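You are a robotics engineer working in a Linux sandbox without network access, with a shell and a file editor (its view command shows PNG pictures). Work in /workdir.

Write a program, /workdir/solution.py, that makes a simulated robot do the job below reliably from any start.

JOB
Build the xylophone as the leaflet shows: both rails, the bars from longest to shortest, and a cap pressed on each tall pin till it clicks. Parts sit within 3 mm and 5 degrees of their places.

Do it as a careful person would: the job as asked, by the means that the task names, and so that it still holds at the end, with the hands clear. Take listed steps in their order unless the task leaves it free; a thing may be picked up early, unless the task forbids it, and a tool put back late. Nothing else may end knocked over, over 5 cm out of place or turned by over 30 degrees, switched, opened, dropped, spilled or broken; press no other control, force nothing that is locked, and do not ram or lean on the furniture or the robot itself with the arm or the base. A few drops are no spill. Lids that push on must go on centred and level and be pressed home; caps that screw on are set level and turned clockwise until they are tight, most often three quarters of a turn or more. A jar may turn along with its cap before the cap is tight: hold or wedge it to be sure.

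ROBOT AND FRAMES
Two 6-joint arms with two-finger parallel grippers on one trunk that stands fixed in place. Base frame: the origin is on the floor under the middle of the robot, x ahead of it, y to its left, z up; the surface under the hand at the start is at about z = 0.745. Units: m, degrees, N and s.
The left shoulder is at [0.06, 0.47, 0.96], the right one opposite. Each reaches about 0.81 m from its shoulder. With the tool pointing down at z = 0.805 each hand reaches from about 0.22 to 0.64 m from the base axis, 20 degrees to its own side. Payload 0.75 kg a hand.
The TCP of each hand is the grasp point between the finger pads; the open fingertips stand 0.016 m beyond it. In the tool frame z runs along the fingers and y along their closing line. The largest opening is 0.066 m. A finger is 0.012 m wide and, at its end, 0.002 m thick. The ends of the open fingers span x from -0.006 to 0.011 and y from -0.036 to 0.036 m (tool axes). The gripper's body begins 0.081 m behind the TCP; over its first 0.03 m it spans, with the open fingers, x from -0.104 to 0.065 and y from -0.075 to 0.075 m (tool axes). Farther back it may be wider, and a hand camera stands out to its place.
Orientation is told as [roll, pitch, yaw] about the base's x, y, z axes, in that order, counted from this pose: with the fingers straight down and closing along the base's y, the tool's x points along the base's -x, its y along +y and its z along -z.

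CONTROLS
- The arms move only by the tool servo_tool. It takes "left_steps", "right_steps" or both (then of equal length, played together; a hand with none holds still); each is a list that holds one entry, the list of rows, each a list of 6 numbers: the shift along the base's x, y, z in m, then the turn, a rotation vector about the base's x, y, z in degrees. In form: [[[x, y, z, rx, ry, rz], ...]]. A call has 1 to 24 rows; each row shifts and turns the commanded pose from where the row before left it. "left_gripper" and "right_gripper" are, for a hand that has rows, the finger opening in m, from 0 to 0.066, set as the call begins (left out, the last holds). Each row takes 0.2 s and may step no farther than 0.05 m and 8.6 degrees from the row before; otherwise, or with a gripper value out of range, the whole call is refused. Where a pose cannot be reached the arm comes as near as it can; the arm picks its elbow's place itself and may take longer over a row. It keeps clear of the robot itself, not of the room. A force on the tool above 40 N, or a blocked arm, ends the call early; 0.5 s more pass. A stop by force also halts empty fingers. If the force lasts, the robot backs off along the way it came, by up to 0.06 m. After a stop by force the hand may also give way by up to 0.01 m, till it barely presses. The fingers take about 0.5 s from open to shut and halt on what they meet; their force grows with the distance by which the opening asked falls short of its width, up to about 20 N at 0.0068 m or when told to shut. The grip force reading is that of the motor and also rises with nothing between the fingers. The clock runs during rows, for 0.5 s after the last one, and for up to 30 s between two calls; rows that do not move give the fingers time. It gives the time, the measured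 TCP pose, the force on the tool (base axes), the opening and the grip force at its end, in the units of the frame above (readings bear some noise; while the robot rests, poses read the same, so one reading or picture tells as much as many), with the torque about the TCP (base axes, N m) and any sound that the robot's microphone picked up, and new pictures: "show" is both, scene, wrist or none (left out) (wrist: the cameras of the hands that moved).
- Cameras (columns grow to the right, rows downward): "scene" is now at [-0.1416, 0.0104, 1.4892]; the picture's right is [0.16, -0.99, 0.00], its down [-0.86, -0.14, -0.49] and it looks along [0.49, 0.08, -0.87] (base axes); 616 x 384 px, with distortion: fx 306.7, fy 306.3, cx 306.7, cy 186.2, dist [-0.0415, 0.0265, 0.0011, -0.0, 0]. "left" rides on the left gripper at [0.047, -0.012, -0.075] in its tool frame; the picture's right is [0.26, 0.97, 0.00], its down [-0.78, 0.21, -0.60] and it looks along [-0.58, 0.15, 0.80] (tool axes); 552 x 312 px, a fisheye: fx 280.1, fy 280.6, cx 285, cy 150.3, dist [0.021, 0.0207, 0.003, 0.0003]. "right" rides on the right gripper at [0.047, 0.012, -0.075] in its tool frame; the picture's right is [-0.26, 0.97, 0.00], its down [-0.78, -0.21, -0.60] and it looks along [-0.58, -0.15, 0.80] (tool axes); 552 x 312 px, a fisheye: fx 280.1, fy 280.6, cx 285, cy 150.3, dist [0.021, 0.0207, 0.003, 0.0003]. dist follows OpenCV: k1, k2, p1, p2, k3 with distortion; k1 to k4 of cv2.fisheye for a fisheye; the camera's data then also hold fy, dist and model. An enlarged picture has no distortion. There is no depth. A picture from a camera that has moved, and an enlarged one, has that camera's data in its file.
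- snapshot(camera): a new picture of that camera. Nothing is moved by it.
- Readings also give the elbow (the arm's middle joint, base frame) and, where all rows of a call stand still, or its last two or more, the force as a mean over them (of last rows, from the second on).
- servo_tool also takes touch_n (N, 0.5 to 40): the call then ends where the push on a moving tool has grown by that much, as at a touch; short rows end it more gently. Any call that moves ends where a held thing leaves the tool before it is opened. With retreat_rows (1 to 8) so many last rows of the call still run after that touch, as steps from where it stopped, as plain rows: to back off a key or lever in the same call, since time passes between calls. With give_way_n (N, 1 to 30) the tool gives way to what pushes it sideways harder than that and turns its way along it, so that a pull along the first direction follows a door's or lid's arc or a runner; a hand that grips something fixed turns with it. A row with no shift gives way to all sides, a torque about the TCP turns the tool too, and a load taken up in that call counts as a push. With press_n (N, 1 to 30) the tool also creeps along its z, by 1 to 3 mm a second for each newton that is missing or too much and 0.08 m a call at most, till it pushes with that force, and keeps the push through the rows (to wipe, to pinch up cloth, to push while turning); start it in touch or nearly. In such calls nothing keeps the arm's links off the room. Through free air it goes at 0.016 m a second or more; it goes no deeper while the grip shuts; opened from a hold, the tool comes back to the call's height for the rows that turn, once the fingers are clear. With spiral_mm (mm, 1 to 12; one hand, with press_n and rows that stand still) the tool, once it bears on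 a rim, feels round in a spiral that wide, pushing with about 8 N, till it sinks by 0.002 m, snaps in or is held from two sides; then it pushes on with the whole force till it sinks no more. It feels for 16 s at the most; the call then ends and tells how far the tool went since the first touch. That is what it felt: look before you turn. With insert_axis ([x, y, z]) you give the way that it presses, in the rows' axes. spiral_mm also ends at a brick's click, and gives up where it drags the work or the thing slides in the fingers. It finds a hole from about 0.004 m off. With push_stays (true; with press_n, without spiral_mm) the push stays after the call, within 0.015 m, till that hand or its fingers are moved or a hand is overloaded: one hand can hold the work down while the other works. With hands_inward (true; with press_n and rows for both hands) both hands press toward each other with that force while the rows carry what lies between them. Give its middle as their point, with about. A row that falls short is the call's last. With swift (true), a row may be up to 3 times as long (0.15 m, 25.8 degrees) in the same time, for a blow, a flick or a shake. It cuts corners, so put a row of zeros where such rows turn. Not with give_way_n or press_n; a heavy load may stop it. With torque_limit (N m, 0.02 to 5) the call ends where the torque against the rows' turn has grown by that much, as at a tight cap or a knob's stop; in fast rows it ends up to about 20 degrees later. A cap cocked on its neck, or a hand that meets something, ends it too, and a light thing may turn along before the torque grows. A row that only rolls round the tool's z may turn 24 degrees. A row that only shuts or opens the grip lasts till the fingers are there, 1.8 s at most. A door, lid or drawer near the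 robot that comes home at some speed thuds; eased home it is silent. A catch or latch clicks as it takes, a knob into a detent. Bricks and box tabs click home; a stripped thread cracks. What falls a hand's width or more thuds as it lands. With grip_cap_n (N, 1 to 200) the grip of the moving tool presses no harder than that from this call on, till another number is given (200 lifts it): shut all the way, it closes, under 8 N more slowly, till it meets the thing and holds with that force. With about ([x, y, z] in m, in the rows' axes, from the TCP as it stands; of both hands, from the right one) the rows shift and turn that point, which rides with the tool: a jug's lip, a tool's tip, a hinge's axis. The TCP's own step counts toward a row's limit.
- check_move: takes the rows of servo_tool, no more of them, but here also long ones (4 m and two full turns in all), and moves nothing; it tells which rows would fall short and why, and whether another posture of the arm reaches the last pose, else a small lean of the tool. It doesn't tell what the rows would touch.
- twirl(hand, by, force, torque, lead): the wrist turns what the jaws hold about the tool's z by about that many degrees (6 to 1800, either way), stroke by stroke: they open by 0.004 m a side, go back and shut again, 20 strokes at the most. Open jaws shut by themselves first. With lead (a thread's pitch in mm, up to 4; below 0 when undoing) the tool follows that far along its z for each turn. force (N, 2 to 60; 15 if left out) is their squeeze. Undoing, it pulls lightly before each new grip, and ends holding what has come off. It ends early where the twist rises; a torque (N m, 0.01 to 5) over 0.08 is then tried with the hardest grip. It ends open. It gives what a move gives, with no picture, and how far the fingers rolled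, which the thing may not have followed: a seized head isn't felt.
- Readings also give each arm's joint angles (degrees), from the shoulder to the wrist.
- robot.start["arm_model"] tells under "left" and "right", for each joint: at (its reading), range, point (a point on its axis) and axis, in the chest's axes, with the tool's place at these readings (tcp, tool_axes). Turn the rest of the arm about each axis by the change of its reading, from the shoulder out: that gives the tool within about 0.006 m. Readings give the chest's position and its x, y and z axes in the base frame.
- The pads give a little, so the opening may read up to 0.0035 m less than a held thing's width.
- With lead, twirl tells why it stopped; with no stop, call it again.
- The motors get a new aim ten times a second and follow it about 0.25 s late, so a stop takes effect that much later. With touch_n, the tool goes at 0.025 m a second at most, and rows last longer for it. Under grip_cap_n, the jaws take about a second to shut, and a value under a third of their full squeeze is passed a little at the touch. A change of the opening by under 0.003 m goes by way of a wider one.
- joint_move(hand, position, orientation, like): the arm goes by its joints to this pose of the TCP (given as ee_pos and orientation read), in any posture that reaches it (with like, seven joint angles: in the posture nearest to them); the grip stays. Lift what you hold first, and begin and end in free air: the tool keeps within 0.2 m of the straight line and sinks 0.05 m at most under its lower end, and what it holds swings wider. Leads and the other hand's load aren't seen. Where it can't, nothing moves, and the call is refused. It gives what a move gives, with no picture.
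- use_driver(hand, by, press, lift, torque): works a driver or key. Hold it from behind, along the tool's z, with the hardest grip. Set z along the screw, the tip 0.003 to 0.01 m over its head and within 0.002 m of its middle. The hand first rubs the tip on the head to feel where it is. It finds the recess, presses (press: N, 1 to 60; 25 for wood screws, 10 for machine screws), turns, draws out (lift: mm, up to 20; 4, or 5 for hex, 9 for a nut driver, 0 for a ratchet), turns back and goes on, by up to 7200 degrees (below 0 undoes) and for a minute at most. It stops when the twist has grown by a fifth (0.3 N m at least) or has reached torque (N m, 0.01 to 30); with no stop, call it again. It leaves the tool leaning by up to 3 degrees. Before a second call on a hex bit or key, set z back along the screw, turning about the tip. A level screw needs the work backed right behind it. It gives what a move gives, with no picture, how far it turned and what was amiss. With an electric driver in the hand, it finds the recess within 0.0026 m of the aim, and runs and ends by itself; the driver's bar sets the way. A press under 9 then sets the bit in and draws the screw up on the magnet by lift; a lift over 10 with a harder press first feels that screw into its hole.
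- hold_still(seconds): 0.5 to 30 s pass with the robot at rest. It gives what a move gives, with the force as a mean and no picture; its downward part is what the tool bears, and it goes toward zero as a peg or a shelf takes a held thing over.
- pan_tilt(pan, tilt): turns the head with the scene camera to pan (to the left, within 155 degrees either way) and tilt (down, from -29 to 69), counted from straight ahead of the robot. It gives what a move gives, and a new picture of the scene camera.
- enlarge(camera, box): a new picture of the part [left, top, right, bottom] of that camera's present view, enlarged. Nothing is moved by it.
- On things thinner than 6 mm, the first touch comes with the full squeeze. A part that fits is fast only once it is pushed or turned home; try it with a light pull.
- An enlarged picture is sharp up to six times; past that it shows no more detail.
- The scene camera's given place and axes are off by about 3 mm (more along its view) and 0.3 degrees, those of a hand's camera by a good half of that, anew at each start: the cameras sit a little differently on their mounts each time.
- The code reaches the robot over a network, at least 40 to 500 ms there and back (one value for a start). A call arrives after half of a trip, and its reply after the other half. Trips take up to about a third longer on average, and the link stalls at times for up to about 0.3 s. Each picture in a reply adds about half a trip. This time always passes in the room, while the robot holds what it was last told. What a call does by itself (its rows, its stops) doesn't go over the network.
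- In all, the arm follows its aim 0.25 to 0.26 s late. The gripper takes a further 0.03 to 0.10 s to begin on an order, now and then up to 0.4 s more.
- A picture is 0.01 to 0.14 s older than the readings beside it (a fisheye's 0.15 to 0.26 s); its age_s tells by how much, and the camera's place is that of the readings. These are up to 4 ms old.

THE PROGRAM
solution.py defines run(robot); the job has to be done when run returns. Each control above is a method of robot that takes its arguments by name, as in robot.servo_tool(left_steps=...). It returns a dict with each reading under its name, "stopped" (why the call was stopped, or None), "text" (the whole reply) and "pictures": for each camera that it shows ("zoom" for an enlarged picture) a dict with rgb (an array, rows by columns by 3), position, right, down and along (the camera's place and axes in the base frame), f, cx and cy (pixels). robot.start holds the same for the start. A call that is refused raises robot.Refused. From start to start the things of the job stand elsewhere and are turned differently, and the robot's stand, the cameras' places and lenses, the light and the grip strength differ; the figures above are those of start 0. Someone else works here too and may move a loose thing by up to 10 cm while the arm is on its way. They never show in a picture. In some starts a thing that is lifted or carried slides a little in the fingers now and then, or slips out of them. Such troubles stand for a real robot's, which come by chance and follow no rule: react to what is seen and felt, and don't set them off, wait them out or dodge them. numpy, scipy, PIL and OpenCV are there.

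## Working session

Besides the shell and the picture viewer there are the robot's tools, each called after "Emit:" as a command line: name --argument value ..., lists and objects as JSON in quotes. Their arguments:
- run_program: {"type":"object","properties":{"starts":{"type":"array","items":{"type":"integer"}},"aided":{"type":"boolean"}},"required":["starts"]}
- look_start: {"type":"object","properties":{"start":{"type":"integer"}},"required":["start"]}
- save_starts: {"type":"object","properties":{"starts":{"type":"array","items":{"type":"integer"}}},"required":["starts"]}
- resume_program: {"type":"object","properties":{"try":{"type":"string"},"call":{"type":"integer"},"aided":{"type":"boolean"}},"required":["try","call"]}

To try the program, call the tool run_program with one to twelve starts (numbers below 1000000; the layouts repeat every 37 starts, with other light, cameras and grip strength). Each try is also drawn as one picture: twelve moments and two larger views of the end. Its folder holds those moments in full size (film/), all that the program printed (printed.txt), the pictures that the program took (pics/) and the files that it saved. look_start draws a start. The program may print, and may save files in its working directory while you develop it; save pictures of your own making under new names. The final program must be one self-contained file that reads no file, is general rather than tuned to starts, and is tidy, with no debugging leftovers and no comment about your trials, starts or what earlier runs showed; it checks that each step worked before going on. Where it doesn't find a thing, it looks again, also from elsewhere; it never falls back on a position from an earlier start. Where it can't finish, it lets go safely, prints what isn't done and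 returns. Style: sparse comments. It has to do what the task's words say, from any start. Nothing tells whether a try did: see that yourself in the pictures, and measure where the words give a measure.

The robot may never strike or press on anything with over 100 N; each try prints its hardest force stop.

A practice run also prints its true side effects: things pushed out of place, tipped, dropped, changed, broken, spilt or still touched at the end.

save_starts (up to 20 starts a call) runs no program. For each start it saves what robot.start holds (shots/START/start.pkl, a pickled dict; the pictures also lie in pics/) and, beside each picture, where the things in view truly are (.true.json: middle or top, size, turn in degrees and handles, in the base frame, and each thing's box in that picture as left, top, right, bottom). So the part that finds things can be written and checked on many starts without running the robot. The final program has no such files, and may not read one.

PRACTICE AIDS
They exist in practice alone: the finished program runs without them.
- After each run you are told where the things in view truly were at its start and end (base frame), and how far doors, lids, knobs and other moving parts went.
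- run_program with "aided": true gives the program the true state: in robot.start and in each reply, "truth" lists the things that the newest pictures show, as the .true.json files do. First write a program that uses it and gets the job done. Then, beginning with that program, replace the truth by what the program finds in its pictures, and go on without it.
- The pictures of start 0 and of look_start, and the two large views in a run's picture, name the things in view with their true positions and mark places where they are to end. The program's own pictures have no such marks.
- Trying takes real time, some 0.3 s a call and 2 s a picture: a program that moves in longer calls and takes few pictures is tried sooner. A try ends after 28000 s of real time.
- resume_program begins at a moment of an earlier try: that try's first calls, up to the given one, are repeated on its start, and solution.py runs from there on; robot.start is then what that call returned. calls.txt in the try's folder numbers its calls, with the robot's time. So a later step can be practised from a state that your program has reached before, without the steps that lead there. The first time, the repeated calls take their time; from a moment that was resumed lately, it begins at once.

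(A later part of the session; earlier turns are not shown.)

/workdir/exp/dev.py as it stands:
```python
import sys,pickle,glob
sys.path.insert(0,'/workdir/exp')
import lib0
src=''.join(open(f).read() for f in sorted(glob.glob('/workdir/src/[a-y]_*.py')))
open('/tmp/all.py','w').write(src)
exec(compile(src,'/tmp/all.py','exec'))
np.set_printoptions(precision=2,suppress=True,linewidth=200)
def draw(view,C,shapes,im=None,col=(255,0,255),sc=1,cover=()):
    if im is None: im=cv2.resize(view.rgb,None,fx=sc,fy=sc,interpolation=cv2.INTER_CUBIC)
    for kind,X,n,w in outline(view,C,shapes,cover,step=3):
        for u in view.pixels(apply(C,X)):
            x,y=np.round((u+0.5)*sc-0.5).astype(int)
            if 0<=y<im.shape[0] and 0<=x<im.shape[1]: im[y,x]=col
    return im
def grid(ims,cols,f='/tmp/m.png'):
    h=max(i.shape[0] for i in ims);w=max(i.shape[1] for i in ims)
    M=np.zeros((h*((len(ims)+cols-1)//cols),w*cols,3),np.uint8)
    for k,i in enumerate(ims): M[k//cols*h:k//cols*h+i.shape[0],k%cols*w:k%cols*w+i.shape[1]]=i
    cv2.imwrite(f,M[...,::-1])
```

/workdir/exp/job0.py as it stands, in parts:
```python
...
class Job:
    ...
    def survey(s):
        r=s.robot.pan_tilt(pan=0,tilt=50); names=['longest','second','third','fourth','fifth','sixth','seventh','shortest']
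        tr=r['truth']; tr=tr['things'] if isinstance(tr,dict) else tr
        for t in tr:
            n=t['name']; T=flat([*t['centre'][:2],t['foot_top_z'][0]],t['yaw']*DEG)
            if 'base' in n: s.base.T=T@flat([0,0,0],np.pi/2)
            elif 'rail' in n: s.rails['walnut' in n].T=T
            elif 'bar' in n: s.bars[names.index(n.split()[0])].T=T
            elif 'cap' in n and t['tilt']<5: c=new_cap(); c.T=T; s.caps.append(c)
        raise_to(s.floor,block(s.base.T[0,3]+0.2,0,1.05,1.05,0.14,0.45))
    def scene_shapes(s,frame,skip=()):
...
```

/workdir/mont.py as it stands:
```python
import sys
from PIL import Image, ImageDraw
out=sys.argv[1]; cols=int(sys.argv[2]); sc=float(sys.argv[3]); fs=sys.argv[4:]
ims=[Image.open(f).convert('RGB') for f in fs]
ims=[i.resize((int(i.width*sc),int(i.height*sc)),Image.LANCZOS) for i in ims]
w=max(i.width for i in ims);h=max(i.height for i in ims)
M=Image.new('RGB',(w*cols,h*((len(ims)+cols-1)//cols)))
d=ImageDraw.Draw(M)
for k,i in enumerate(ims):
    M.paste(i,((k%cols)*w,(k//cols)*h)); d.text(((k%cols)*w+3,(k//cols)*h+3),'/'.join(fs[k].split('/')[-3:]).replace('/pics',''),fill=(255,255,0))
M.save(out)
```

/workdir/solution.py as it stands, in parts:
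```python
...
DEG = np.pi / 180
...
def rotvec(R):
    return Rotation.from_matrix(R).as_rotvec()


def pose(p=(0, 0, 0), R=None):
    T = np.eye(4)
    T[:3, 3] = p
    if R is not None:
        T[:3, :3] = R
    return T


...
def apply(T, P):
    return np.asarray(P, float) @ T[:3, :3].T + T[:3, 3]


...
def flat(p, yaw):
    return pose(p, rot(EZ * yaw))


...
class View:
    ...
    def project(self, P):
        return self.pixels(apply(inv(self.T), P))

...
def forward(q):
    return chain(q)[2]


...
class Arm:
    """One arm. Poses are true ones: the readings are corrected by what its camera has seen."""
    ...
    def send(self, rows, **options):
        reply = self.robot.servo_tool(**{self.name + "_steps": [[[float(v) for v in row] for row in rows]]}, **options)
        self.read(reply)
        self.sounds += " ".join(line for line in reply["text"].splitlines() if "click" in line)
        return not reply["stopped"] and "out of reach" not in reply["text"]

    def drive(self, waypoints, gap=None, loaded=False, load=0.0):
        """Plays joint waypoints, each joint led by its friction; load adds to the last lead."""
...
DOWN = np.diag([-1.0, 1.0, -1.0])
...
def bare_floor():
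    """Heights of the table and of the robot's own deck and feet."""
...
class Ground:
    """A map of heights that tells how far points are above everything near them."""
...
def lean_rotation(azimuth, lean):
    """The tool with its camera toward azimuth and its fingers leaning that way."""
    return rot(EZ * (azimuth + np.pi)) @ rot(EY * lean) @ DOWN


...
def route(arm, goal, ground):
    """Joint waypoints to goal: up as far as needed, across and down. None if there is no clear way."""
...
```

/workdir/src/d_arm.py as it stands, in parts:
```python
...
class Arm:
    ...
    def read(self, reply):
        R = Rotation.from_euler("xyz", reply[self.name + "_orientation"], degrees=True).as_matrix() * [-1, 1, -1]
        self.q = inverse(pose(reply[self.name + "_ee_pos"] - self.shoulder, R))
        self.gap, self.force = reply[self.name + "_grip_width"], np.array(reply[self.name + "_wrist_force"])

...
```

```bash
cd /workdir && cat runs/013_start0/log.txt; python mont.py /tmp/m.png 3 1 runs/013_start0/d0*.jpg
```

```text
travel left 27 True [-0.8 -0.4 -1.3 -0.  -0.   0.1]
travel right 21 True [ 2.38  1.4  -3.35  0.2  -1.2  -0.3 ]
travel left 26 True [-2.01 -0.21 -0.13  0.05 -0.3   0.26]
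fingers 0.93 92 [ 2.45 -0.3  -0.78]
orient 0.89 558 [ 2.36 -0.41  2.33  1.5  -0.95 -2.33] True [-0.53  0.04  0.09  1.33 -0.05  1.32] [0.57 0.19 0.32]
  pic 1 cal
travel left 33 True [ 1.12 -2.21 -0.28  0.26 -0.05  0.2 ]
orient 0.92 688 [ 0.46 -0.2  -0.37  0.16 -0.34 -0.23] True [-0.5   0.    0.11  1.41 -0.14  1.49] [ 0.01 -0.14 -0.15]
  pic 2 cal
travel left 24 True [ 0.34 -0.78 -0.18  0.25  0.04  0.09]
orient 0.91 720 [ 0.26 -0.83 -0.33 -0.22 -0.12  0.17] True [-0.48 -0.03  0.11  1.4  -0.19  1.44] [-0.18 -0.26 -0.51]
  pic 3 cal
travel left 27 True [0.01 0.55 0.04 0.05 0.15 0.2 ]
orient 0.89 542 [ 0.38 -0.52  0.34 -0.01 -0.16 -0.18] True [-0.46 -0.01  0.02  1.4  -0.14  1.51] [-0.42 -0.32 -0.68]
sight maple 0.91 285 0.51 [-0.2  -0.27  0.35 -1.09 -0.1   0.1 ]
  pic 4 sight maple
  settle 0.85
orient 0.83 494 [ 0.08 -1.06  0.47 -0.02 -0.28 -0.17] True [-0.43 -0.04 -0.02  1.41 -0.11  1.59] [-0.76 -0.67 -1.  ]
sight maple 0.80 280 0.56 [-0.58  0.07 -0.63  0.2   0.22  0.02]
  pic 5 sight maple
  settle 0.47 [ 0.13 -0.26 -0.61  0.26 -0.17  0.41]
grip 17.60 [-1.51  0.92  0.05 -0.18 -0.23 -0.02]
held 0.74 180 0.53 [ 1.36  0.95  1.6   0.68  0.1  -0.21] gap 17.60
  pic 6 held
```

View /tmp/m.png

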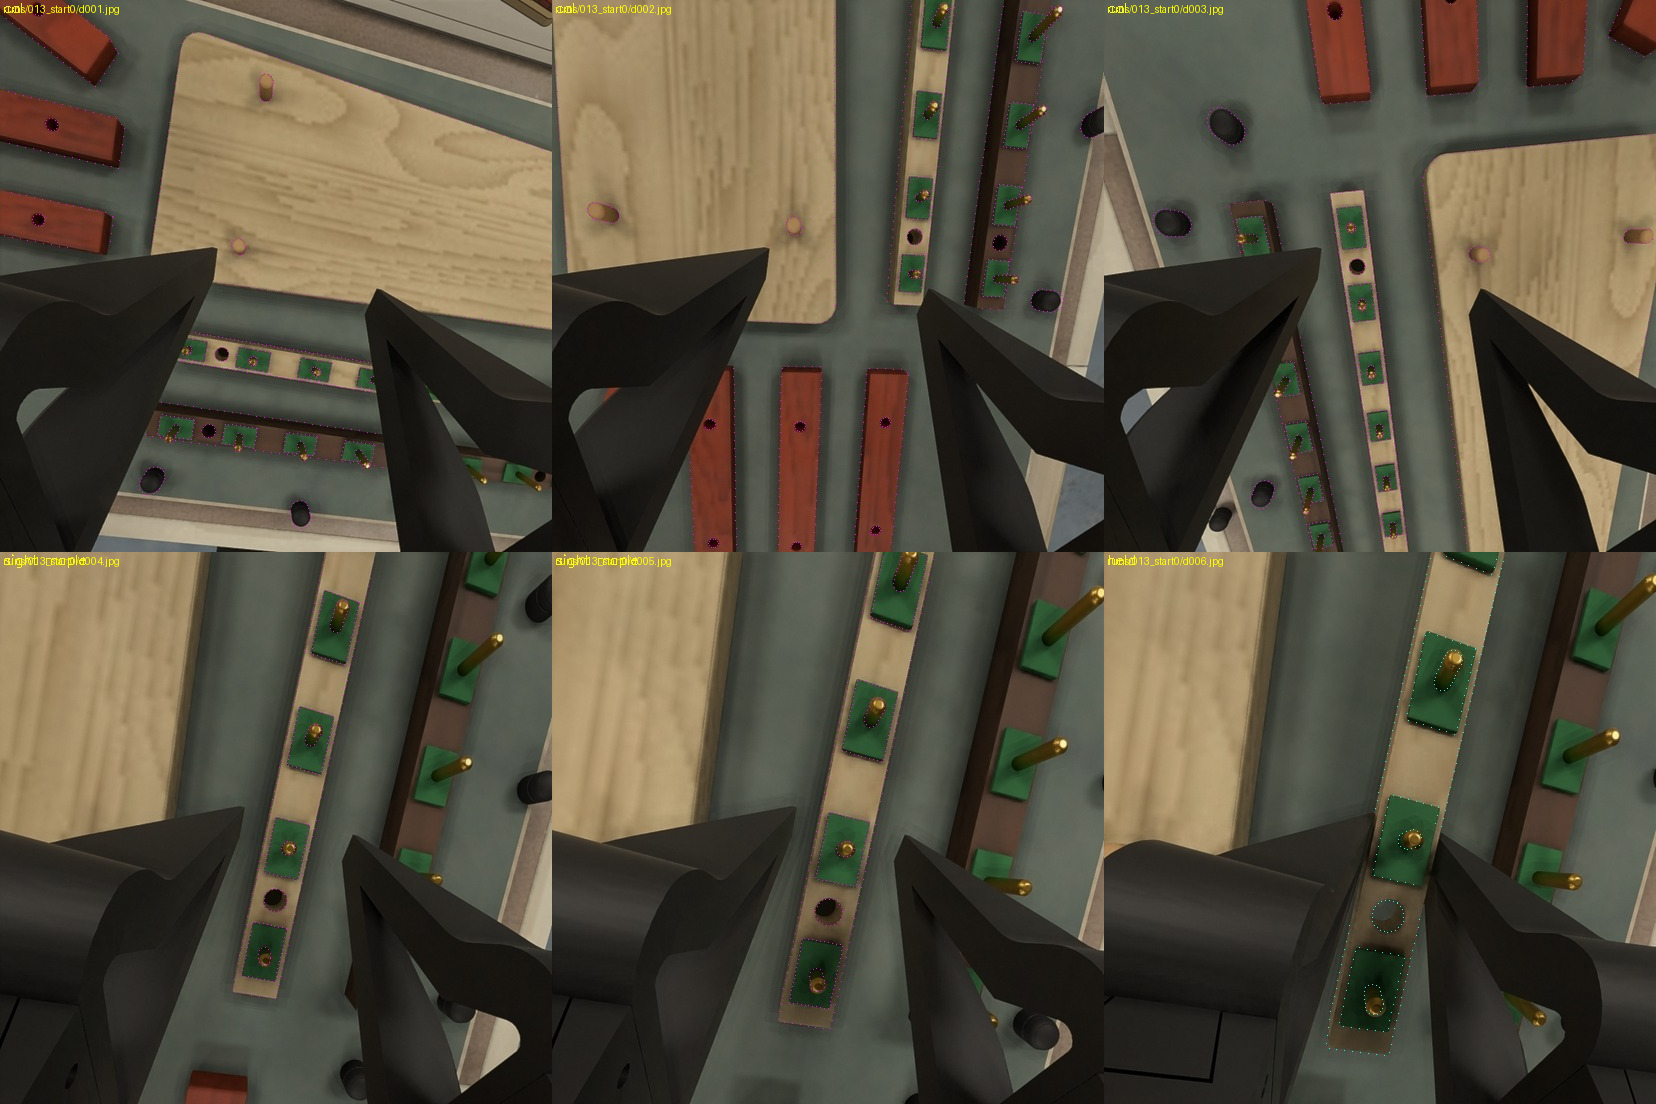

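```bash
cd /workdir && cat exp/ortho.py | head -30; python - <<'E'
exec(open('/workdir/exp/dev.py').read())
ims=[]
for s in (0,1,11,6):
    L=pickle.load(open(f'runs/005_start{s}/log.pkl','rb'))
    for t,r in L:
        if 'scene' in r.get('pictures',{}): p=r['pictures']['scene']
    ims.append(cv2.resize(p['rgb'],None,fx=1.5,fy=1.5,interpolation=cv2.INTER_CUBIC))
grid(ims,2)
E
```

```text
import sys,pickle; sys.path.insert(0,'/workdir/exp')
from lib0 import *
def ortho(pics,z=0.756,res=0.001,xr=(0.22,0.80),yr=(-0.56,0.66)):
    xs=np.arange(xr[1],xr[0],-res); ys=np.arange(yr[1],yr[0],-res)
    X,Y=np.meshgrid(xs,ys,indexing='ij'); P=np.c_[X.ravel(),Y.ravel(),np.full(X.size,z)]
    out=np.zeros(X.shape+(3,),np.uint8); best=np.zeros(X.shape)
    for p in pics:
        uv=project(p,P).astype(np.float32).reshape(X.shape+(2,)); H,W=p['rgb'].shape[:2]
        m=np.minimum(np.minimum(uv[...,0],W-1-uv[...,0]),np.minimum(uv[...,1],H-1-uv[...,1]))*(1 if 'model' not in p else 1e-4)
        im=cv2.remap(p['rgb'],uv[...,0],uv[...,1],cv2.INTER_LINEAR); k=m>best; out[k]=im[k]; best[k]=m[k]
    return out
if __name__=='__main__':
    o=[]
    for d in sys.argv[1:]:
        L=pickle.load(open(d+'/log.pkl','rb'))
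        pics=[p for t,r in L for p in r.get('pictures',{}).values()]
        im=ortho(pics,res=0.0013); cv2.putText(im,d,(5,20),0,0.6,(255,255,0),2); o.append(im)
    if len(o)%2:o.append(o[0]*0)
    cv2.imwrite('/tmp/m.png',np.vstack([np.hstack(o[i:i+2]) for i in range(0,len(o),2)])[...,::-1])
```

View /tmp/m.png

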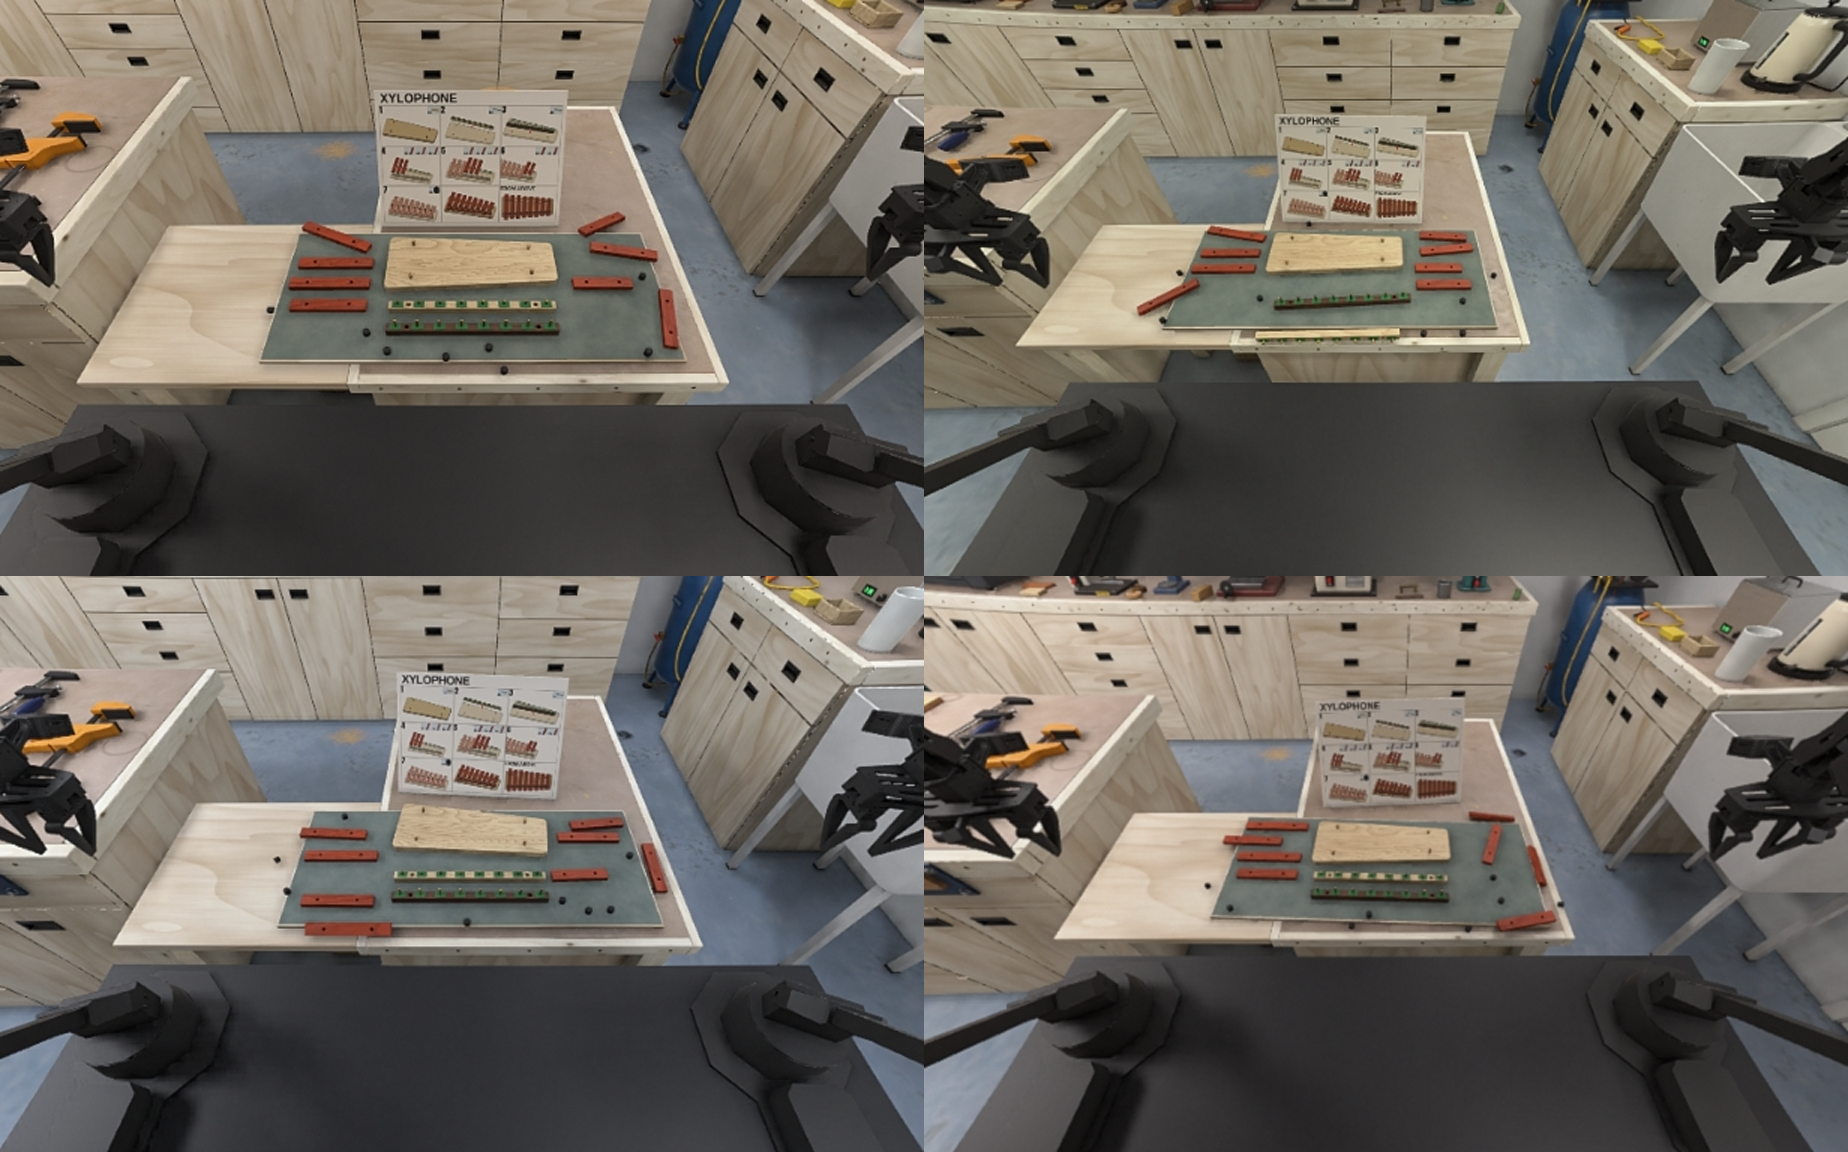

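```bash
cd /workdir && python - <<'E'
exec(open('/workdir/exp/dev.py').read())
from scipy.optimize import least_squares
for s,pts,off in ((0,[(383,226),(560,224),(374,90),(568,91)],(0,0)),(1,[(1281,224),(1421,223),(1275,114),(1426,116)],(924,0)),(11,[(397,792),(558,799),(397,673),(568,679)],(0,576))):
    L=pickle.load(open(f'runs/005_start{s}/log.pkl','rb'))
    for t,r in L:
        if 'scene' in r.get('pictures',{}): p=r['pictures']['scene']
    uv=(np.array(pts)-off+.5)/1.5-.5
    def P(x):
        T=flat([x[0],x[1],.745],x[2]); return apply(T,[[h*np.sin(x[5]),e*x[3]/2,h*np.cos(x[5])] for h in(0,x[4]) for e in(1,-1)])
    r=least_squares(lambda x:(lib0.project(p,P(x))-uv).ravel(),[.66,0,0,.4,.3,.4]); print(s,np.round(r.x,3),r.x[5]/DEG,np.abs(r.fun).max())
    zs=[r['pictures']['zoom'] for t,r in L if 'zoom' in r.get('pictures',{})]; print([(round(z['f']),round(z['cx']),round(z['cy'])) for z in zs])
E
sed -i 's/raise_to(s.floor,block(s.base.T\[0,3\]+0.2,0,1.05,1.05,0.14,0.45))/[raise_to(s.floor,block(0.66+0.15+h*0.4,0,TABLE+h,TABLE+h+.01,0.3,0.42)) for h in np.arange(0,.3,.01)]/' exp/job0.py; cat src/[a-e]_*.py exp/job0.py > solution.py
```

```text
0 [ 0.68 -0.03  0.01  0.42  0.3   0.53] 30.258079016710965 0.644423464530334
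[(1367, 1049, 27), (1388, 592, 25), (1392, 117, 24), (1372, -311, 26), (1368, 850, 323), (1393, 359, 326), (1379, -136, 326)]
1 [ 0.73  0.1  -0.01  0.43  0.31  0.6 ] 34.447160556483304 0.7402297460780574
[(1366, 1048, 30), (1396, 592, 24), (1398, 116, 24), (1367, -310, 30), (1368, 851, 325), (1381, 359, 325), (1371, -133, 325)]
11 [ 0.72 -0.04 -0.06  0.43  0.3   0.63] 36.34038607991567 0.21549381833402492
[(1368, 1048, 32), (1381, 590, 28), (1396, 119, 27), (1370, -312, 32), (1367, 851, 326), (1397, 362, 330), (1371, -135, 326)]
```

Emit:
run_program --starts '[0]' --aided true

```text
start 0: the program crashed; ended at 170 s after 138 calls; force stops 0; side effects: none; picture: runs/014_start0/film.png
truly, at the start (base frame, m): xylophone base middle [0.535, -0.02, 0.772], turned -90.0 degrees; walnut pin rail middle [0.365, -0.02, 0.776], turned -90.0 degrees; maple pin rail middle [0.418, -0.02, 0.771], turned -90.0 degrees; longest padauk bar middle [0.62, 0.287, 0.762], turned 65.0 degrees; second padauk bar middle [0.481, 0.276, 0.762], turned -90.0 degrees; third padauk bar middle [0.538, 0.273, 0.762], turned -90.0 degrees; fourth padauk bar middle [0.424, 0.269, 0.762], turned -90.0 degrees; fifth padauk bar middle [0.573, -0.36, 0.762], turned 79.0 degrees; sixth padauk bar middle [0.393, -0.408, 0.762], turned -12.0 degrees; seventh padauk bar middle [0.667, -0.332, 0.758], turned 122.0 degrees; shortest padauk bar middle [0.481, -0.294, 0.762], turned -90.0 degrees; pin cap middle [0.36, 0.184, 0.763], turned -157.0 degrees; pin cap middle [0.306, 0.03, 0.763], turned 110.0 degrees; pin cap middle [0.319, 0.14, 0.763], turned 66.0 degrees; pin cap middle [0.421, 0.389, 0.752], turned -180.0 degrees; pin cap middle [0.326, -0.05, 0.763],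 turned -55.0 degrees
truly, at the end (base frame, m): xylophone base middle [0.535, -0.02, 0.772], turned -90.0 degrees; walnut pin rail middle [0.493, -0.021, 0.794], turned -87.0 degrees; maple pin rail middle [0.581, -0.02, 0.8], turned -92.0 degrees; longest padauk bar middle [0.62, 0.287, 0.762], turned 65.0 degrees; second padauk bar middle [0.481, 0.276, 0.762], turned -90.0 degrees; third padauk bar middle [0.542, 0.303, 0.762], turned -89.0 degrees; fourth padauk bar middle [0.424, 0.269, 0.762], turned -90.0 degrees; fifth padauk bar middle [0.573, -0.36, 0.762], turned 79.0 degrees; sixth padauk bar middle [0.393, -0.408, 0.762], turned -12.0 degrees; seventh padauk bar middle [0.667, -0.332, 0.758], turned 122.0 degrees; shortest padauk bar middle [0.481, -0.294, 0.762], turned -90.0 degrees; pin cap middle [0.36, 0.184, 0.763], turned -157.0 degrees; pin cap middle [0.306, 0.03, 0.763], turned 110.0 degrees; pin cap middle [0.319, 0.14, 0.763], turned 66.0 degrees; pin cap middle [0.421, 0.389, 0.752], turned -180.0 degrees; pin cap middle [0.326, -0.05, 0.763], turned -55.0 degrees
Traceback (most recent call last):
  File "solution.py", line 829, in run
    try: main(robot)
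         ~~~~^^^^^^^
  File "solution.py", line 841, in main
    s.insert(L,bar.seat@(np.eye(4) if d>0 else HALF_TURN),0.02,np.array([[e*BAR_HOLE[i],0,0] for e in(-1,1)]),BAR_W)
    ~~~~~~~~^^^^^^^^^^^^^^^^^^^^^^^^^^^^^^^^^^^^^^^^^^^^^^^^^^^^^^^^^^^^^^^^^^^^^^^^^^^^^^^^^^^^^^^^^^^^^^^^^^^^^^^^
  File "solution.py", line 797, in insert
    s.travel(arm,shifted(s.base.T@seat,EZ*(rise+0.012))@inv(arm.held))
    ~~~~~~~~^^^^^^^^^^^^^^^^^^^^^^^^^^^^^^^^^^^^^^^^^^^^^^^^^^^^^^^^^^
  File "solution.py", line 723, in travel
    way=route(arm,T,s.ground()); assert way,'no route'
                                        ^^^
AssertionError: no route
```

```bash
cd /workdir && sed -n '20,200p' runs/014_start0/log.txt | cut -c1-170; python mont.py /tmp/m.png 4 0.85 runs/014_start0/d0{07,09,10,11,12}.jpg $(ls runs/014_start0/d0*.jpg | tail -3)
```

```text
  pic 5 sight maple
  settle 0.72 [-0.25  0.66  0.32  0.02 -0.02  0.27]
grip 17.40 [-1.14  0.84 -0.36  0.01 -0.22  0.26]
held 0.73 173 0.54 [ 0.72  0.86  1.03  0.33  0.09 -0.22] gap 17.40
  pic 6 held
travel left 11 True [ 0.39  1.81  4.34 -0.41 -0.27  0.33]
held 0.43 104 0.64 [ 0.03 -0.42  0.07 -0.58  0.3  -0.03] gap 17.20
base 1.00 51 0.25 [ 0.78 -0.39  0.61 -0.22  0.12  0.01] sd [0.53 0.7  1.91 0.8  1.12 0.3 ]
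  pic 7 align
align 6.70 [  2.97  -1.37 -11.43   0.31  -0.25  -0.46]
   fine 3.64 [-2.43  2.03  1.34 -0.03  0.03  0.27]
   fine 2.30 [-1.04  1.52  2.47  0.39 -0.25 -0.07]
   fine 2.69 [ 1.92 -1.19  1.99  0.22 -0.06 -0.18]
   fine 2.81 [ 2.58 -0.71  1.29  0.3   0.04 -0.12]
   fine 1.38 [-0.36 -0.99 -1.26 -0.04  0.13 -0.04]
held 0.42 101 0.64 [ 0.01 -0.08 -0.08 -0.37  0.16 -0.  ] gap 17.20
base 1.00 38 0.16 [ 0.85 -1.19  0.79 -0.22  0.33  0.02] sd [1.41 0.65 7.12 4.19 3.44 0.42]
  pic 8 align
align 0.96 [ 0.46 -0.7  -0.71  0.12 -0.04 -0.04]
   fine 2.60 [-1.29 -1.7  -2.65 -0.47  0.13 -0.01]
   fine 2.95 [-0.42  1.94 -1.37  0.04 -0.05  0.42]
   fine 2.48 [ 0.54 -0.08  3.74  0.43  0.19 -0.58]
   fine 1.66 [ 1.33  0.81 -1.01  0.21 -0.14  0.03]
   fine 3.34 [-1.06 -1.79 -4.72 -0.55  0.12  0.22]
held 0.43 104 0.60 [-0.03  0.02 -0.04 -0.09  0.46 -0.37] gap 17.60
base 0.97 37 0.17 [ 1.17 -0.88  0.19 -0.07  0.05  0.1 ] sd [ 2.24  5.22 10.31  3.96  5.51  0.38]
  pic 9 align
align 3.58 [-1.22 -0.7  -4.8  -0.19 -0.17  0.67]
   fine 2.95 [ 0.69  1.84  4.01  0.71 -0.11  0.02]
   fine 2.31 [-0.09  1.37  3.22 -0.11 -0.25 -0.01]
   fine 3.84 [-0.89  2.98 -0.54  0.13 -0.05  0.34]
   fine 1.29 [-0.75 -0.47  0.52  0.04 -0.14 -0.22]
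   fine 2.13 [ 0.7   1.23  3.02  0.3  -0.13 -0.05]
held 0.43 104 0.66 [-0.02 -0.02  0.06 -0.31  0.06  0.02] gap 17.60
base 1.00 32 0.13 [ 0.74 -0.2  -0.02 -0.02 -0.01  0.11] sd [107.32 474.52 874.66  56.18   9.96   5.24]
  pic 10 align
align 3.77 [ 0.45  2.06  4.89  0.76 -0.25  0.21]
   fine 4.09 [ 0.64  2.22  3.93  0.19 -0.18  0.54]
   fine 1.26 [ 0.52  0.79  0.48  0.33 -0.06 -0.15]
   fine 6.07 [-1.46 -4.15 -7.25 -0.84  0.28 -0.15]
   fine 0.90 [ 0.33  0.31  1.23 -0.16  0.01  0.12]
   fine 3.53 [ 0.61 -2.42 -1.8  -0.09 -0.08 -0.44]
held 0.42 104 0.57 [-0.08  0.11  0.4   0.07  0.57  0.11] gap 17.40
base 1.00 31 0.11 [ 1.1   0.06  0.16 -0.01  0.03  0.16] sd [ 41.56 186.66 369.78  56.38  12.32   4.48]
  pic 11 align
align 3.46 [ 0.52 -2.3  -0.97 -0.2  -0.65 -0.51]
   fine 3.35 [-0.22  2.22  2.27 -0.11 -0.25  0.37]
   fine 4.42 [ 0.11 -3.19 -3.07 -0.15  0.45 -0.34]
   fine 2.18 [ 1.73  0.02  2.06  0.27  0.17 -0.24]
   fine 2.96 [ 1.03 -1.81 -3.65 -0.37  0.13  0.19]
   fine 1.30 [ 0.17  0.15  2.46  0.12 -0.04 -0.16]
   down 14.00 [ 0.48 -0.78  0.61  0.12  0.15 -0.27] [-18.7   9.7   2.6] 
   down 11.00 [ 1.   -0.71  3.78  0.13 -0.25 -0.28] [11.8 -4.7  6.3] 
held 0.45 112 0.63 [ 0.07 -0.09 -0.29 -0.38  0.27  0.26] gap 17.40
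base 1.00 31 0.16 [ 0.89 -0.11  0.05 -0.01 -0.03  0.12] sd [104.18 465.39 879.92  56.22   9.95   5.05]
  pic 12 down
  seat err [ 0.83 -0.07 14.51 -0.38 -0.18  0.05]
base 0.26 99 0.58 [ 2.59 -0.1   2.1  -0.26  1.42 -0.32] sd [0.2  0.32 0.71 0.36 0.37 0.17]
  pic 13 check
check 0.23 72 [-0.61  1.4   0.75 -0.42  2.12  0.33]
travel left 12 True [ 0.54 -2.45 -1.48  0.35  0.21 -0.18]
orient 0.91 452 [-0.19  0.11 -1.14  0.33  0.05 -0.11] True [-0.46  0.07 -0.02  1.41 -0.16  1.57] [-0.4  -0.52 -0.23]
sight walnut 0.92 371 0.51 [-0.09  0.27  0.91  0.52 -0.25  0.09]
  pic 14 sight walnut
  settle 0.39
orient 0.84 395 [ 0.09 -0.05  0.53 -0.39 -0.01  0.01] True [-0.47  0.03 -0.07  1.39 -0.11  1.55] [-0.4  -0.22 -0.68]
sight walnut 0.88 345 0.54 [ 0.06 -0.29 -0.22 -0.46  0.33 -0.14]
  pic 15 sight walnut
  settle 0.54 [ 0.25  0.44  0.07 -0.14  0.21 -0.06]
grip 17.30 [ 1.49 -0.16 -0.59  0.06  0.3   0.11]
held 0.77 200 0.55 [-0.37 -0.18 -0.15 -0.21  0.    0.03] gap 17.30
  pic 16 held
travel left 8 True [ 3.5  -2.1   0.22  0.27  0.25 -0.02]
held 0.77 203 0.60 [ 0.03 -0.1  -0.07 -0.81  0.03  0.13] gap 17.30
base 0.29 42 0.58 [-0.51  0.08 -0.97  0.02  0.07  0.03] sd [ 39.16 994.83 111.76   4.18  57.16   1.54]
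  pic 17 align
align 5.55 [ 3.08  2.11 -7.92  0.96 -0.26  0.06]
   fine 1.10 [ 0.65  0.45  0.61  0.37 -0.36 -0.2 ]
   fine 1.17 [-0.92 -0.23 -0.69  0.02  0.32  0.21]
   fine 3.27 [-0.75 -2.45 -0.61 -0.33  0.32 -0.3 ]
   fine 1.96 [-0.3  -1.15  0.91 -0.07  0.13 -0.34]
   fine 1.32 [ 0.52  0.32 -0.27 -0.13 -0.39  0.39]
held 0.77 202 0.55 [-0.02  0.05  0.08  0.22  0.05 -0.14] gap 17.30
base 0.35 41 0.09 [-0.11 -0.01  0.03  0.    0.    0.02] sd [261.92 998.71 966.59  55.39  57.28  14.69]
  pic 18 align
align 2.19 [ 0.64  0.77  0.73 -0.28 -0.46  0.52]
   fine 2.94 [-1.96  0.85 -1.98 -0.13  0.25  0.43]
   fine 0.56 [-0.15 -0.49  0.32 -0.22  0.05 -0.02]
   fine 2.27 [-0.89 -1.36 -2.47 -0.05  0.05 -0.12]
   fine 1.22 [ 0.14 -0.63  1.11 -0.22  0.06 -0.21]
   fine 2.43 [-0.68 -1.83 -2.84 -0.22 -0.05 -0.03]
held 0.77 203 0.59 [ 0.   -0.01 -0.13 -0.01 -0.    0.02] gap 17.30
base 0.32 48 0.26 [-0.08  0.01 -0.14 -0.08  0.01 -0.03] sd [ 41.37 995.05 107.31   2.44  57.17   1.31]
  pic 19 align
align 2.54 [-0.7  -1.87 -2.79 -0.22 -0.13 -0.11]
   fine 0.89 [ 0.4   0.06  0.38  0.21 -0.1  -0.33]
   fine 1.39 [-0.8   0.26 -1.74  0.03  0.18  0.07]
   fine 1.31 [-0.26 -0.48 -1.33  0.12 -0.01 -0.28]
   fine 0.90 [ 0.11  0.4   0.56 -0.05  0.18  0.22]
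   fine 2.68 [ 1.18 -0.85  1.38  0.21 -0.2  -0.63]
held 0.76 199 0.55 [-0.02  0.02  0.04  0.07  0.08 -0.07] gap 17.30
base 0.34 43 0.09 [-0.58  0.03 -0.44  0.02  0.04 -0.03] sd [ 42.3  995.34 106.56  14.02  57.17   4.06]
  pic 20 align
align 2.42 [ 0.79 -1.26  0.21  0.11 -0.18 -0.46]
   fine 1.57 [-1.13 -0.19 -1.53  0.02  0.3   0.09]
   fine 1.85 [ 0.35 -1.24 -0.39 -0.06 -0.09 -0.26]
   fine 2.00 [ 0.84  0.99  2.51 -0.13 -0.09  0.1 ]
   fine 1.77 [ 0.65  1.34  0.38  0.55 -0.27  0.1 ]
   fine 1.64 [ 0.58  0.92  2.27 -0.14  0.1   0.1 ]
held 0.77 200 0.57 [ 0.01  0.01  0.01  0.04  0.07 -0.02] gap 17.30
base 0.40 42 0.09 [-0.39 -0.02  0.1  -0.01  0.01 -0.03] sd [262.02 998.7  966.56  55.38  57.28  14.7 ]
  pic 21 align
align 2.93 [ 0.87  1.63  2.95 -0.14 -0.1   0.31]
   fine 1.38 [-0.52 -0.92 -1.35  0.02 -0.09 -0.1 ]
   fine 1.32 [ 0.44  0.66  1.25 -0.06 -0.1   0.16]
   fine 0.37 [-0.03  0.04 -0.48  0.27  0.12 -0.03]
   down 14.00 [-0.79  1.71  1.39  0.48  0.01  0.2 ] [ 2.4 -0.6  1.9] 
   down 11.00 [-0.64 -0.09 -0.85 -0.12  0.18  0.03] [-9.7  7.9  2.2] 
   down 8.00 [ 0.06 -0.04  0.6  -0.19 -0.12  0.06] [0.4 1.  2.6] 
   down 5.00 [-0.32  0.09 -1.18 -0.03 -0.12  0.06] [ 1.6 -0.6  2.3] 
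   down 2.00 [-0.34  0.09  0.8  -0.03 -0.02  0.06] [-7.5  7.5  2.4] 
   down -1.00 [ 0.48  0.42  1.4  -0.03 -0.02 -0.05] [-6.3  5.3  3.3] 
held 0.75 195 0.55 [ 0.08  0.07  0.22  0.27 -0.14  0.02] gap 17.30
base 0.51 38 0.08 [ 0.04  0.   -0.01 -0.01 -0.   -0.03] sd [304.04 998.74 954.16  54.68  57.28  17.15]
  pic 22 down
  seat err [ 0.58  0.12  0.88  0.23 -0.16 -0.02]
base 0.71 400 0.57 [ 0.33 -0.63  3.11 -0.2   0.05  0.  ] sd [0.07 0.12 0.33 0.32 0.27 0.06]
  pic 23 check
check 0.88 349 [-0.   -0.06  0.28 -0.27  0.02  0.  ]
travel left 15 True [-24.19 -23.25  25.78   0.3   -0.17   0.3 ]
orient 0.71 213 [-0.62 -1.49  0.42  0.14 -0.04 -0.05] True [-0.48 -0.1   0.09  1.38 -0.13  1.56] [-0.14 -0.78 -0.95]
sight bar0 0.99 89 0.23 [ 1.04 -0.31 -0.16 -0.21  0.16  0.03]
  pic 24 sight bar0
  settle 34.18
orient 0.69 200 [-0.06  1.28 -0.25  0.02  0.36  0.3 ] True [-0.46 -0.05  0.04  1.39 -0.11  1.52] [-0.28 -0.69 -0.74]
sight bar0 1.00 97 0.25 [-0.96 -0.31  0.34 -0.29 -0.19 -0.19]
  pic 25 sight bar0
  settle 35.24 [-38.   -11.72  52.32  -1.33   0.63  -1.07]
grip 0.00 [-43.51 -10.72  64.46  -1.83   1.14  -1.08]
held 0.00 0 9.00 [-0. -0. -0.  0. -0. -0.] gap 0.00
  pic 26 held
```

View /tmp/m.png

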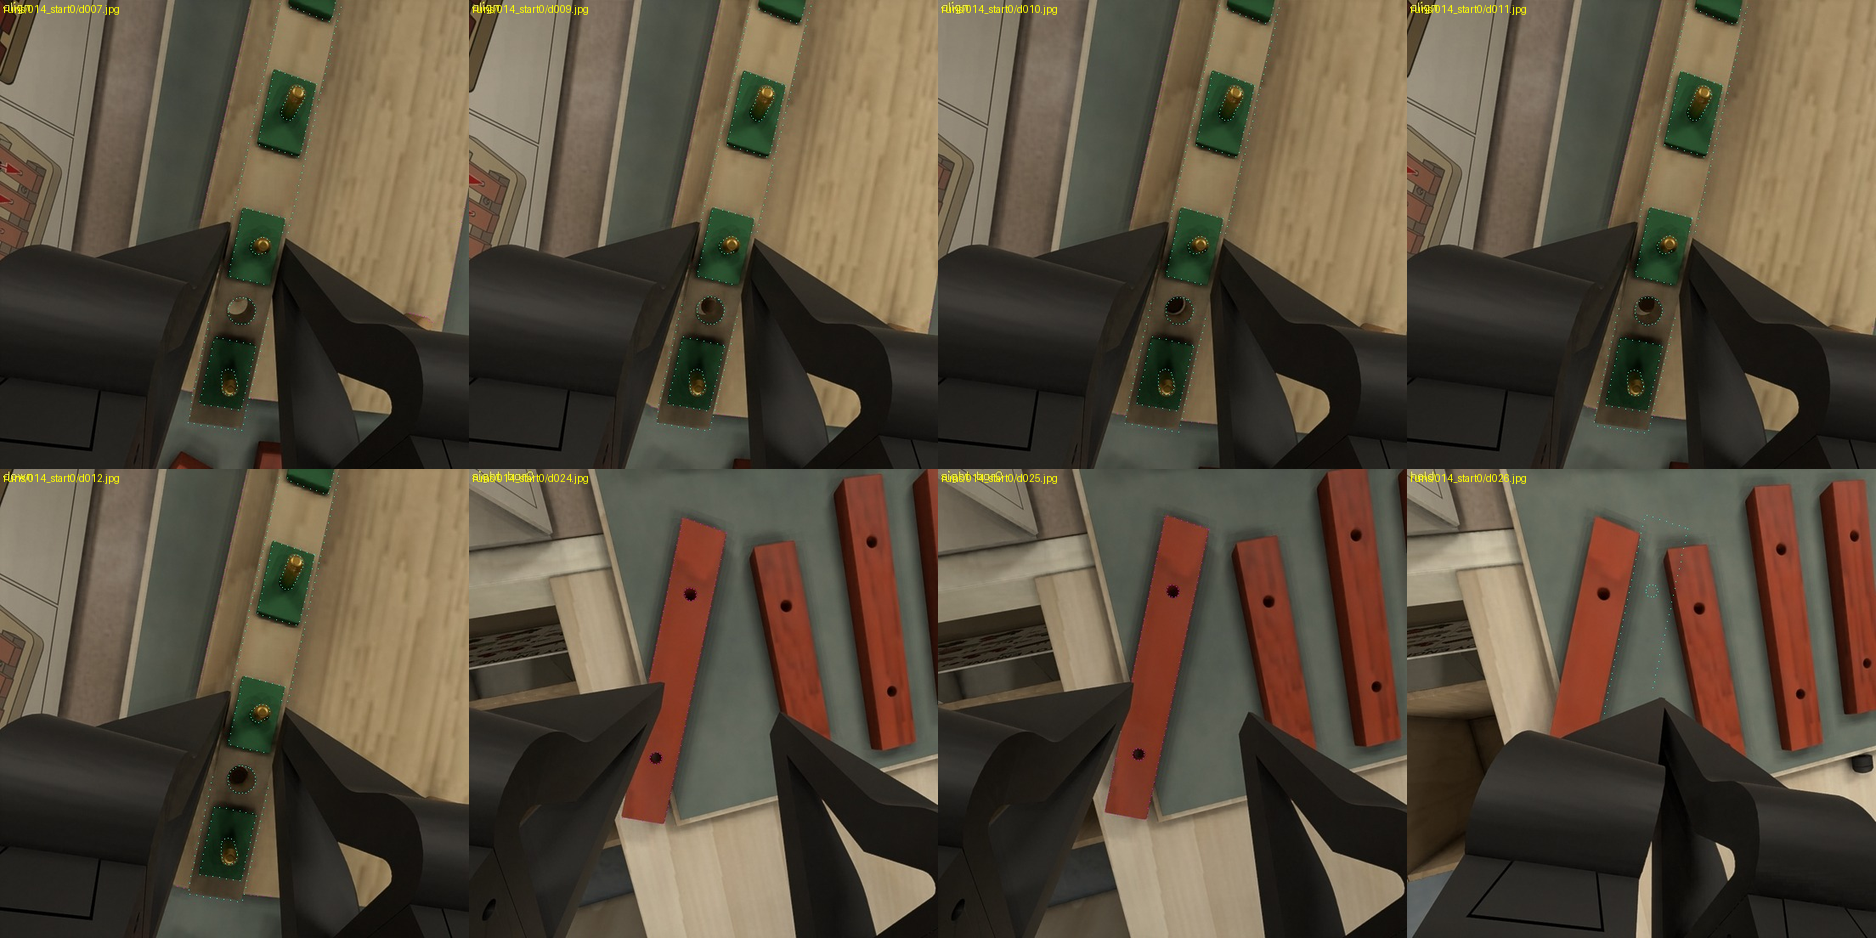

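```bash
cd /workdir && cat > exp/e8.py <<'E'
import pickle
def run(robot):
    a=Arm(robot,'left'); b=Arm(robot,'right'); G=Ground(bare_floor(),[]); out=[]
    b.drive(route(b,pose([0.22,-0.52,1.1],DOWN),G))
    a.drive(route(a,pose([0.5,0.1,0.9],lean_rotation(0,32*DEG)),G))
    u=a.q.copy(); sg=np.array([1,-1,1,1,1,1])
    def step(d,n,tag,tail=0):
        nonlocal u
        A=forward(u); u=u+d*DEG*sg; B=forward(u); row=np.r_[B[:3,3]-A[:3,3],rotvec(B[:3,:3]@A[:3,:3].T)/DEG]/n
        a.send([row]*n+[0*row]*tail); out.append((tag,d,u.copy(),a.q.copy()))
    step(2.0,8,'pre')
    for d,n,m in((0.3,5,8),(0.1,1,20),(0.3,2,8)):
        for s in(-1,1):
            for k in range(m): step(s*d,n,f'{d}/{n}')
    pickle.dump(out,open('out.pkl','wb'))
E
cat src/[a-e]_*.py exp/e8.py > solution.py
```

```text
(no output)
```

Emit:
run_program --starts '[0]'

```text
start 0: the program ran to its end; ended at 89 s after 77 calls; force stops 0; side effects: none; picture: runs/015_start0/film.png
truly, at the start (base frame, m): xylophone base middle [0.535, -0.02, 0.772], turned -90.0 degrees; walnut pin rail middle [0.365, -0.02, 0.776], turned -90.0 degrees; maple pin rail middle [0.418, -0.02, 0.771], turned -90.0 degrees; longest padauk bar middle [0.62, 0.287, 0.762], turned 65.0 degrees; second padauk bar middle [0.481, 0.276, 0.762], turned -90.0 degrees; third padauk bar middle [0.538, 0.273, 0.762], turned -90.0 degrees; fourth padauk bar middle [0.424, 0.269, 0.762], turned -90.0 degrees; fifth padauk bar middle [0.573, -0.36, 0.762], turned 79.0 degrees; sixth padauk bar middle [0.393, -0.408, 0.762], turned -12.0 degrees; seventh padauk bar middle [0.667, -0.332, 0.758], turned 122.0 degrees; shortest padauk bar middle [0.481, -0.294, 0.762], turned -90.0 degrees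; pin cap middle [0.36, 0.184, 0.763], turned -157.0 degrees; pin cap middle [0.306, 0.03, 0.763], turned 110.0 degrees; pin cap middle [0.319, 0.14, 0.763], turned 66.0 degrees; pin cap middle [0.421, 0.389, 0.752], turned -180.0 degrees; pin cap middle [0.326, -0.05, 0.763], turned -55.0 degrees
truly, at the end (base frame, m): xylophone base middle [0.535, -0.02, 0.772], turned -90.0 degrees; walnut pin rail middle [0.365, -0.02, 0.776], turned -90.0 degrees; maple pin rail middle [0.418, -0.02, 0.771], turned -90.0 degrees; longest padauk bar middle [0.62, 0.287, 0.762], turned 65.0 degrees; second padauk bar middle [0.481, 0.276, 0.762], turned -90.0 degrees; third padauk bar middle [0.538, 0.273, 0.762], turned -90.0 degrees; fourth padauk bar middle [0.424, 0.269, 0.762], turned -90.0 degrees; fifth padauk bar middle [0.573, -0.36, 0.762], turned 79.0 degrees; sixth padauk bar middle [0.393, -0.408, 0.762], turned -12.0 degrees; seventh padauk bar middle [0.667, -0.332, 0.758], turned 122.0 degrees; shortest padauk bar middle [0.481, -0.294, 0.762], turned -90.0 degrees; pin cap middle [0.36, 0.184, 0.763], turned -157.0 degrees; pin cap middle [0.306, 0.03, 0.763], turned 110.0 degrees; pin cap middle [0.319, 0.14, 0.763], turned 66.0 degrees; pin cap middle [0.421, 0.389, 0.752], turned -180.0 degrees; pin cap middle [0.326, -0.05, 0.763], turned -55.0 degrees
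```

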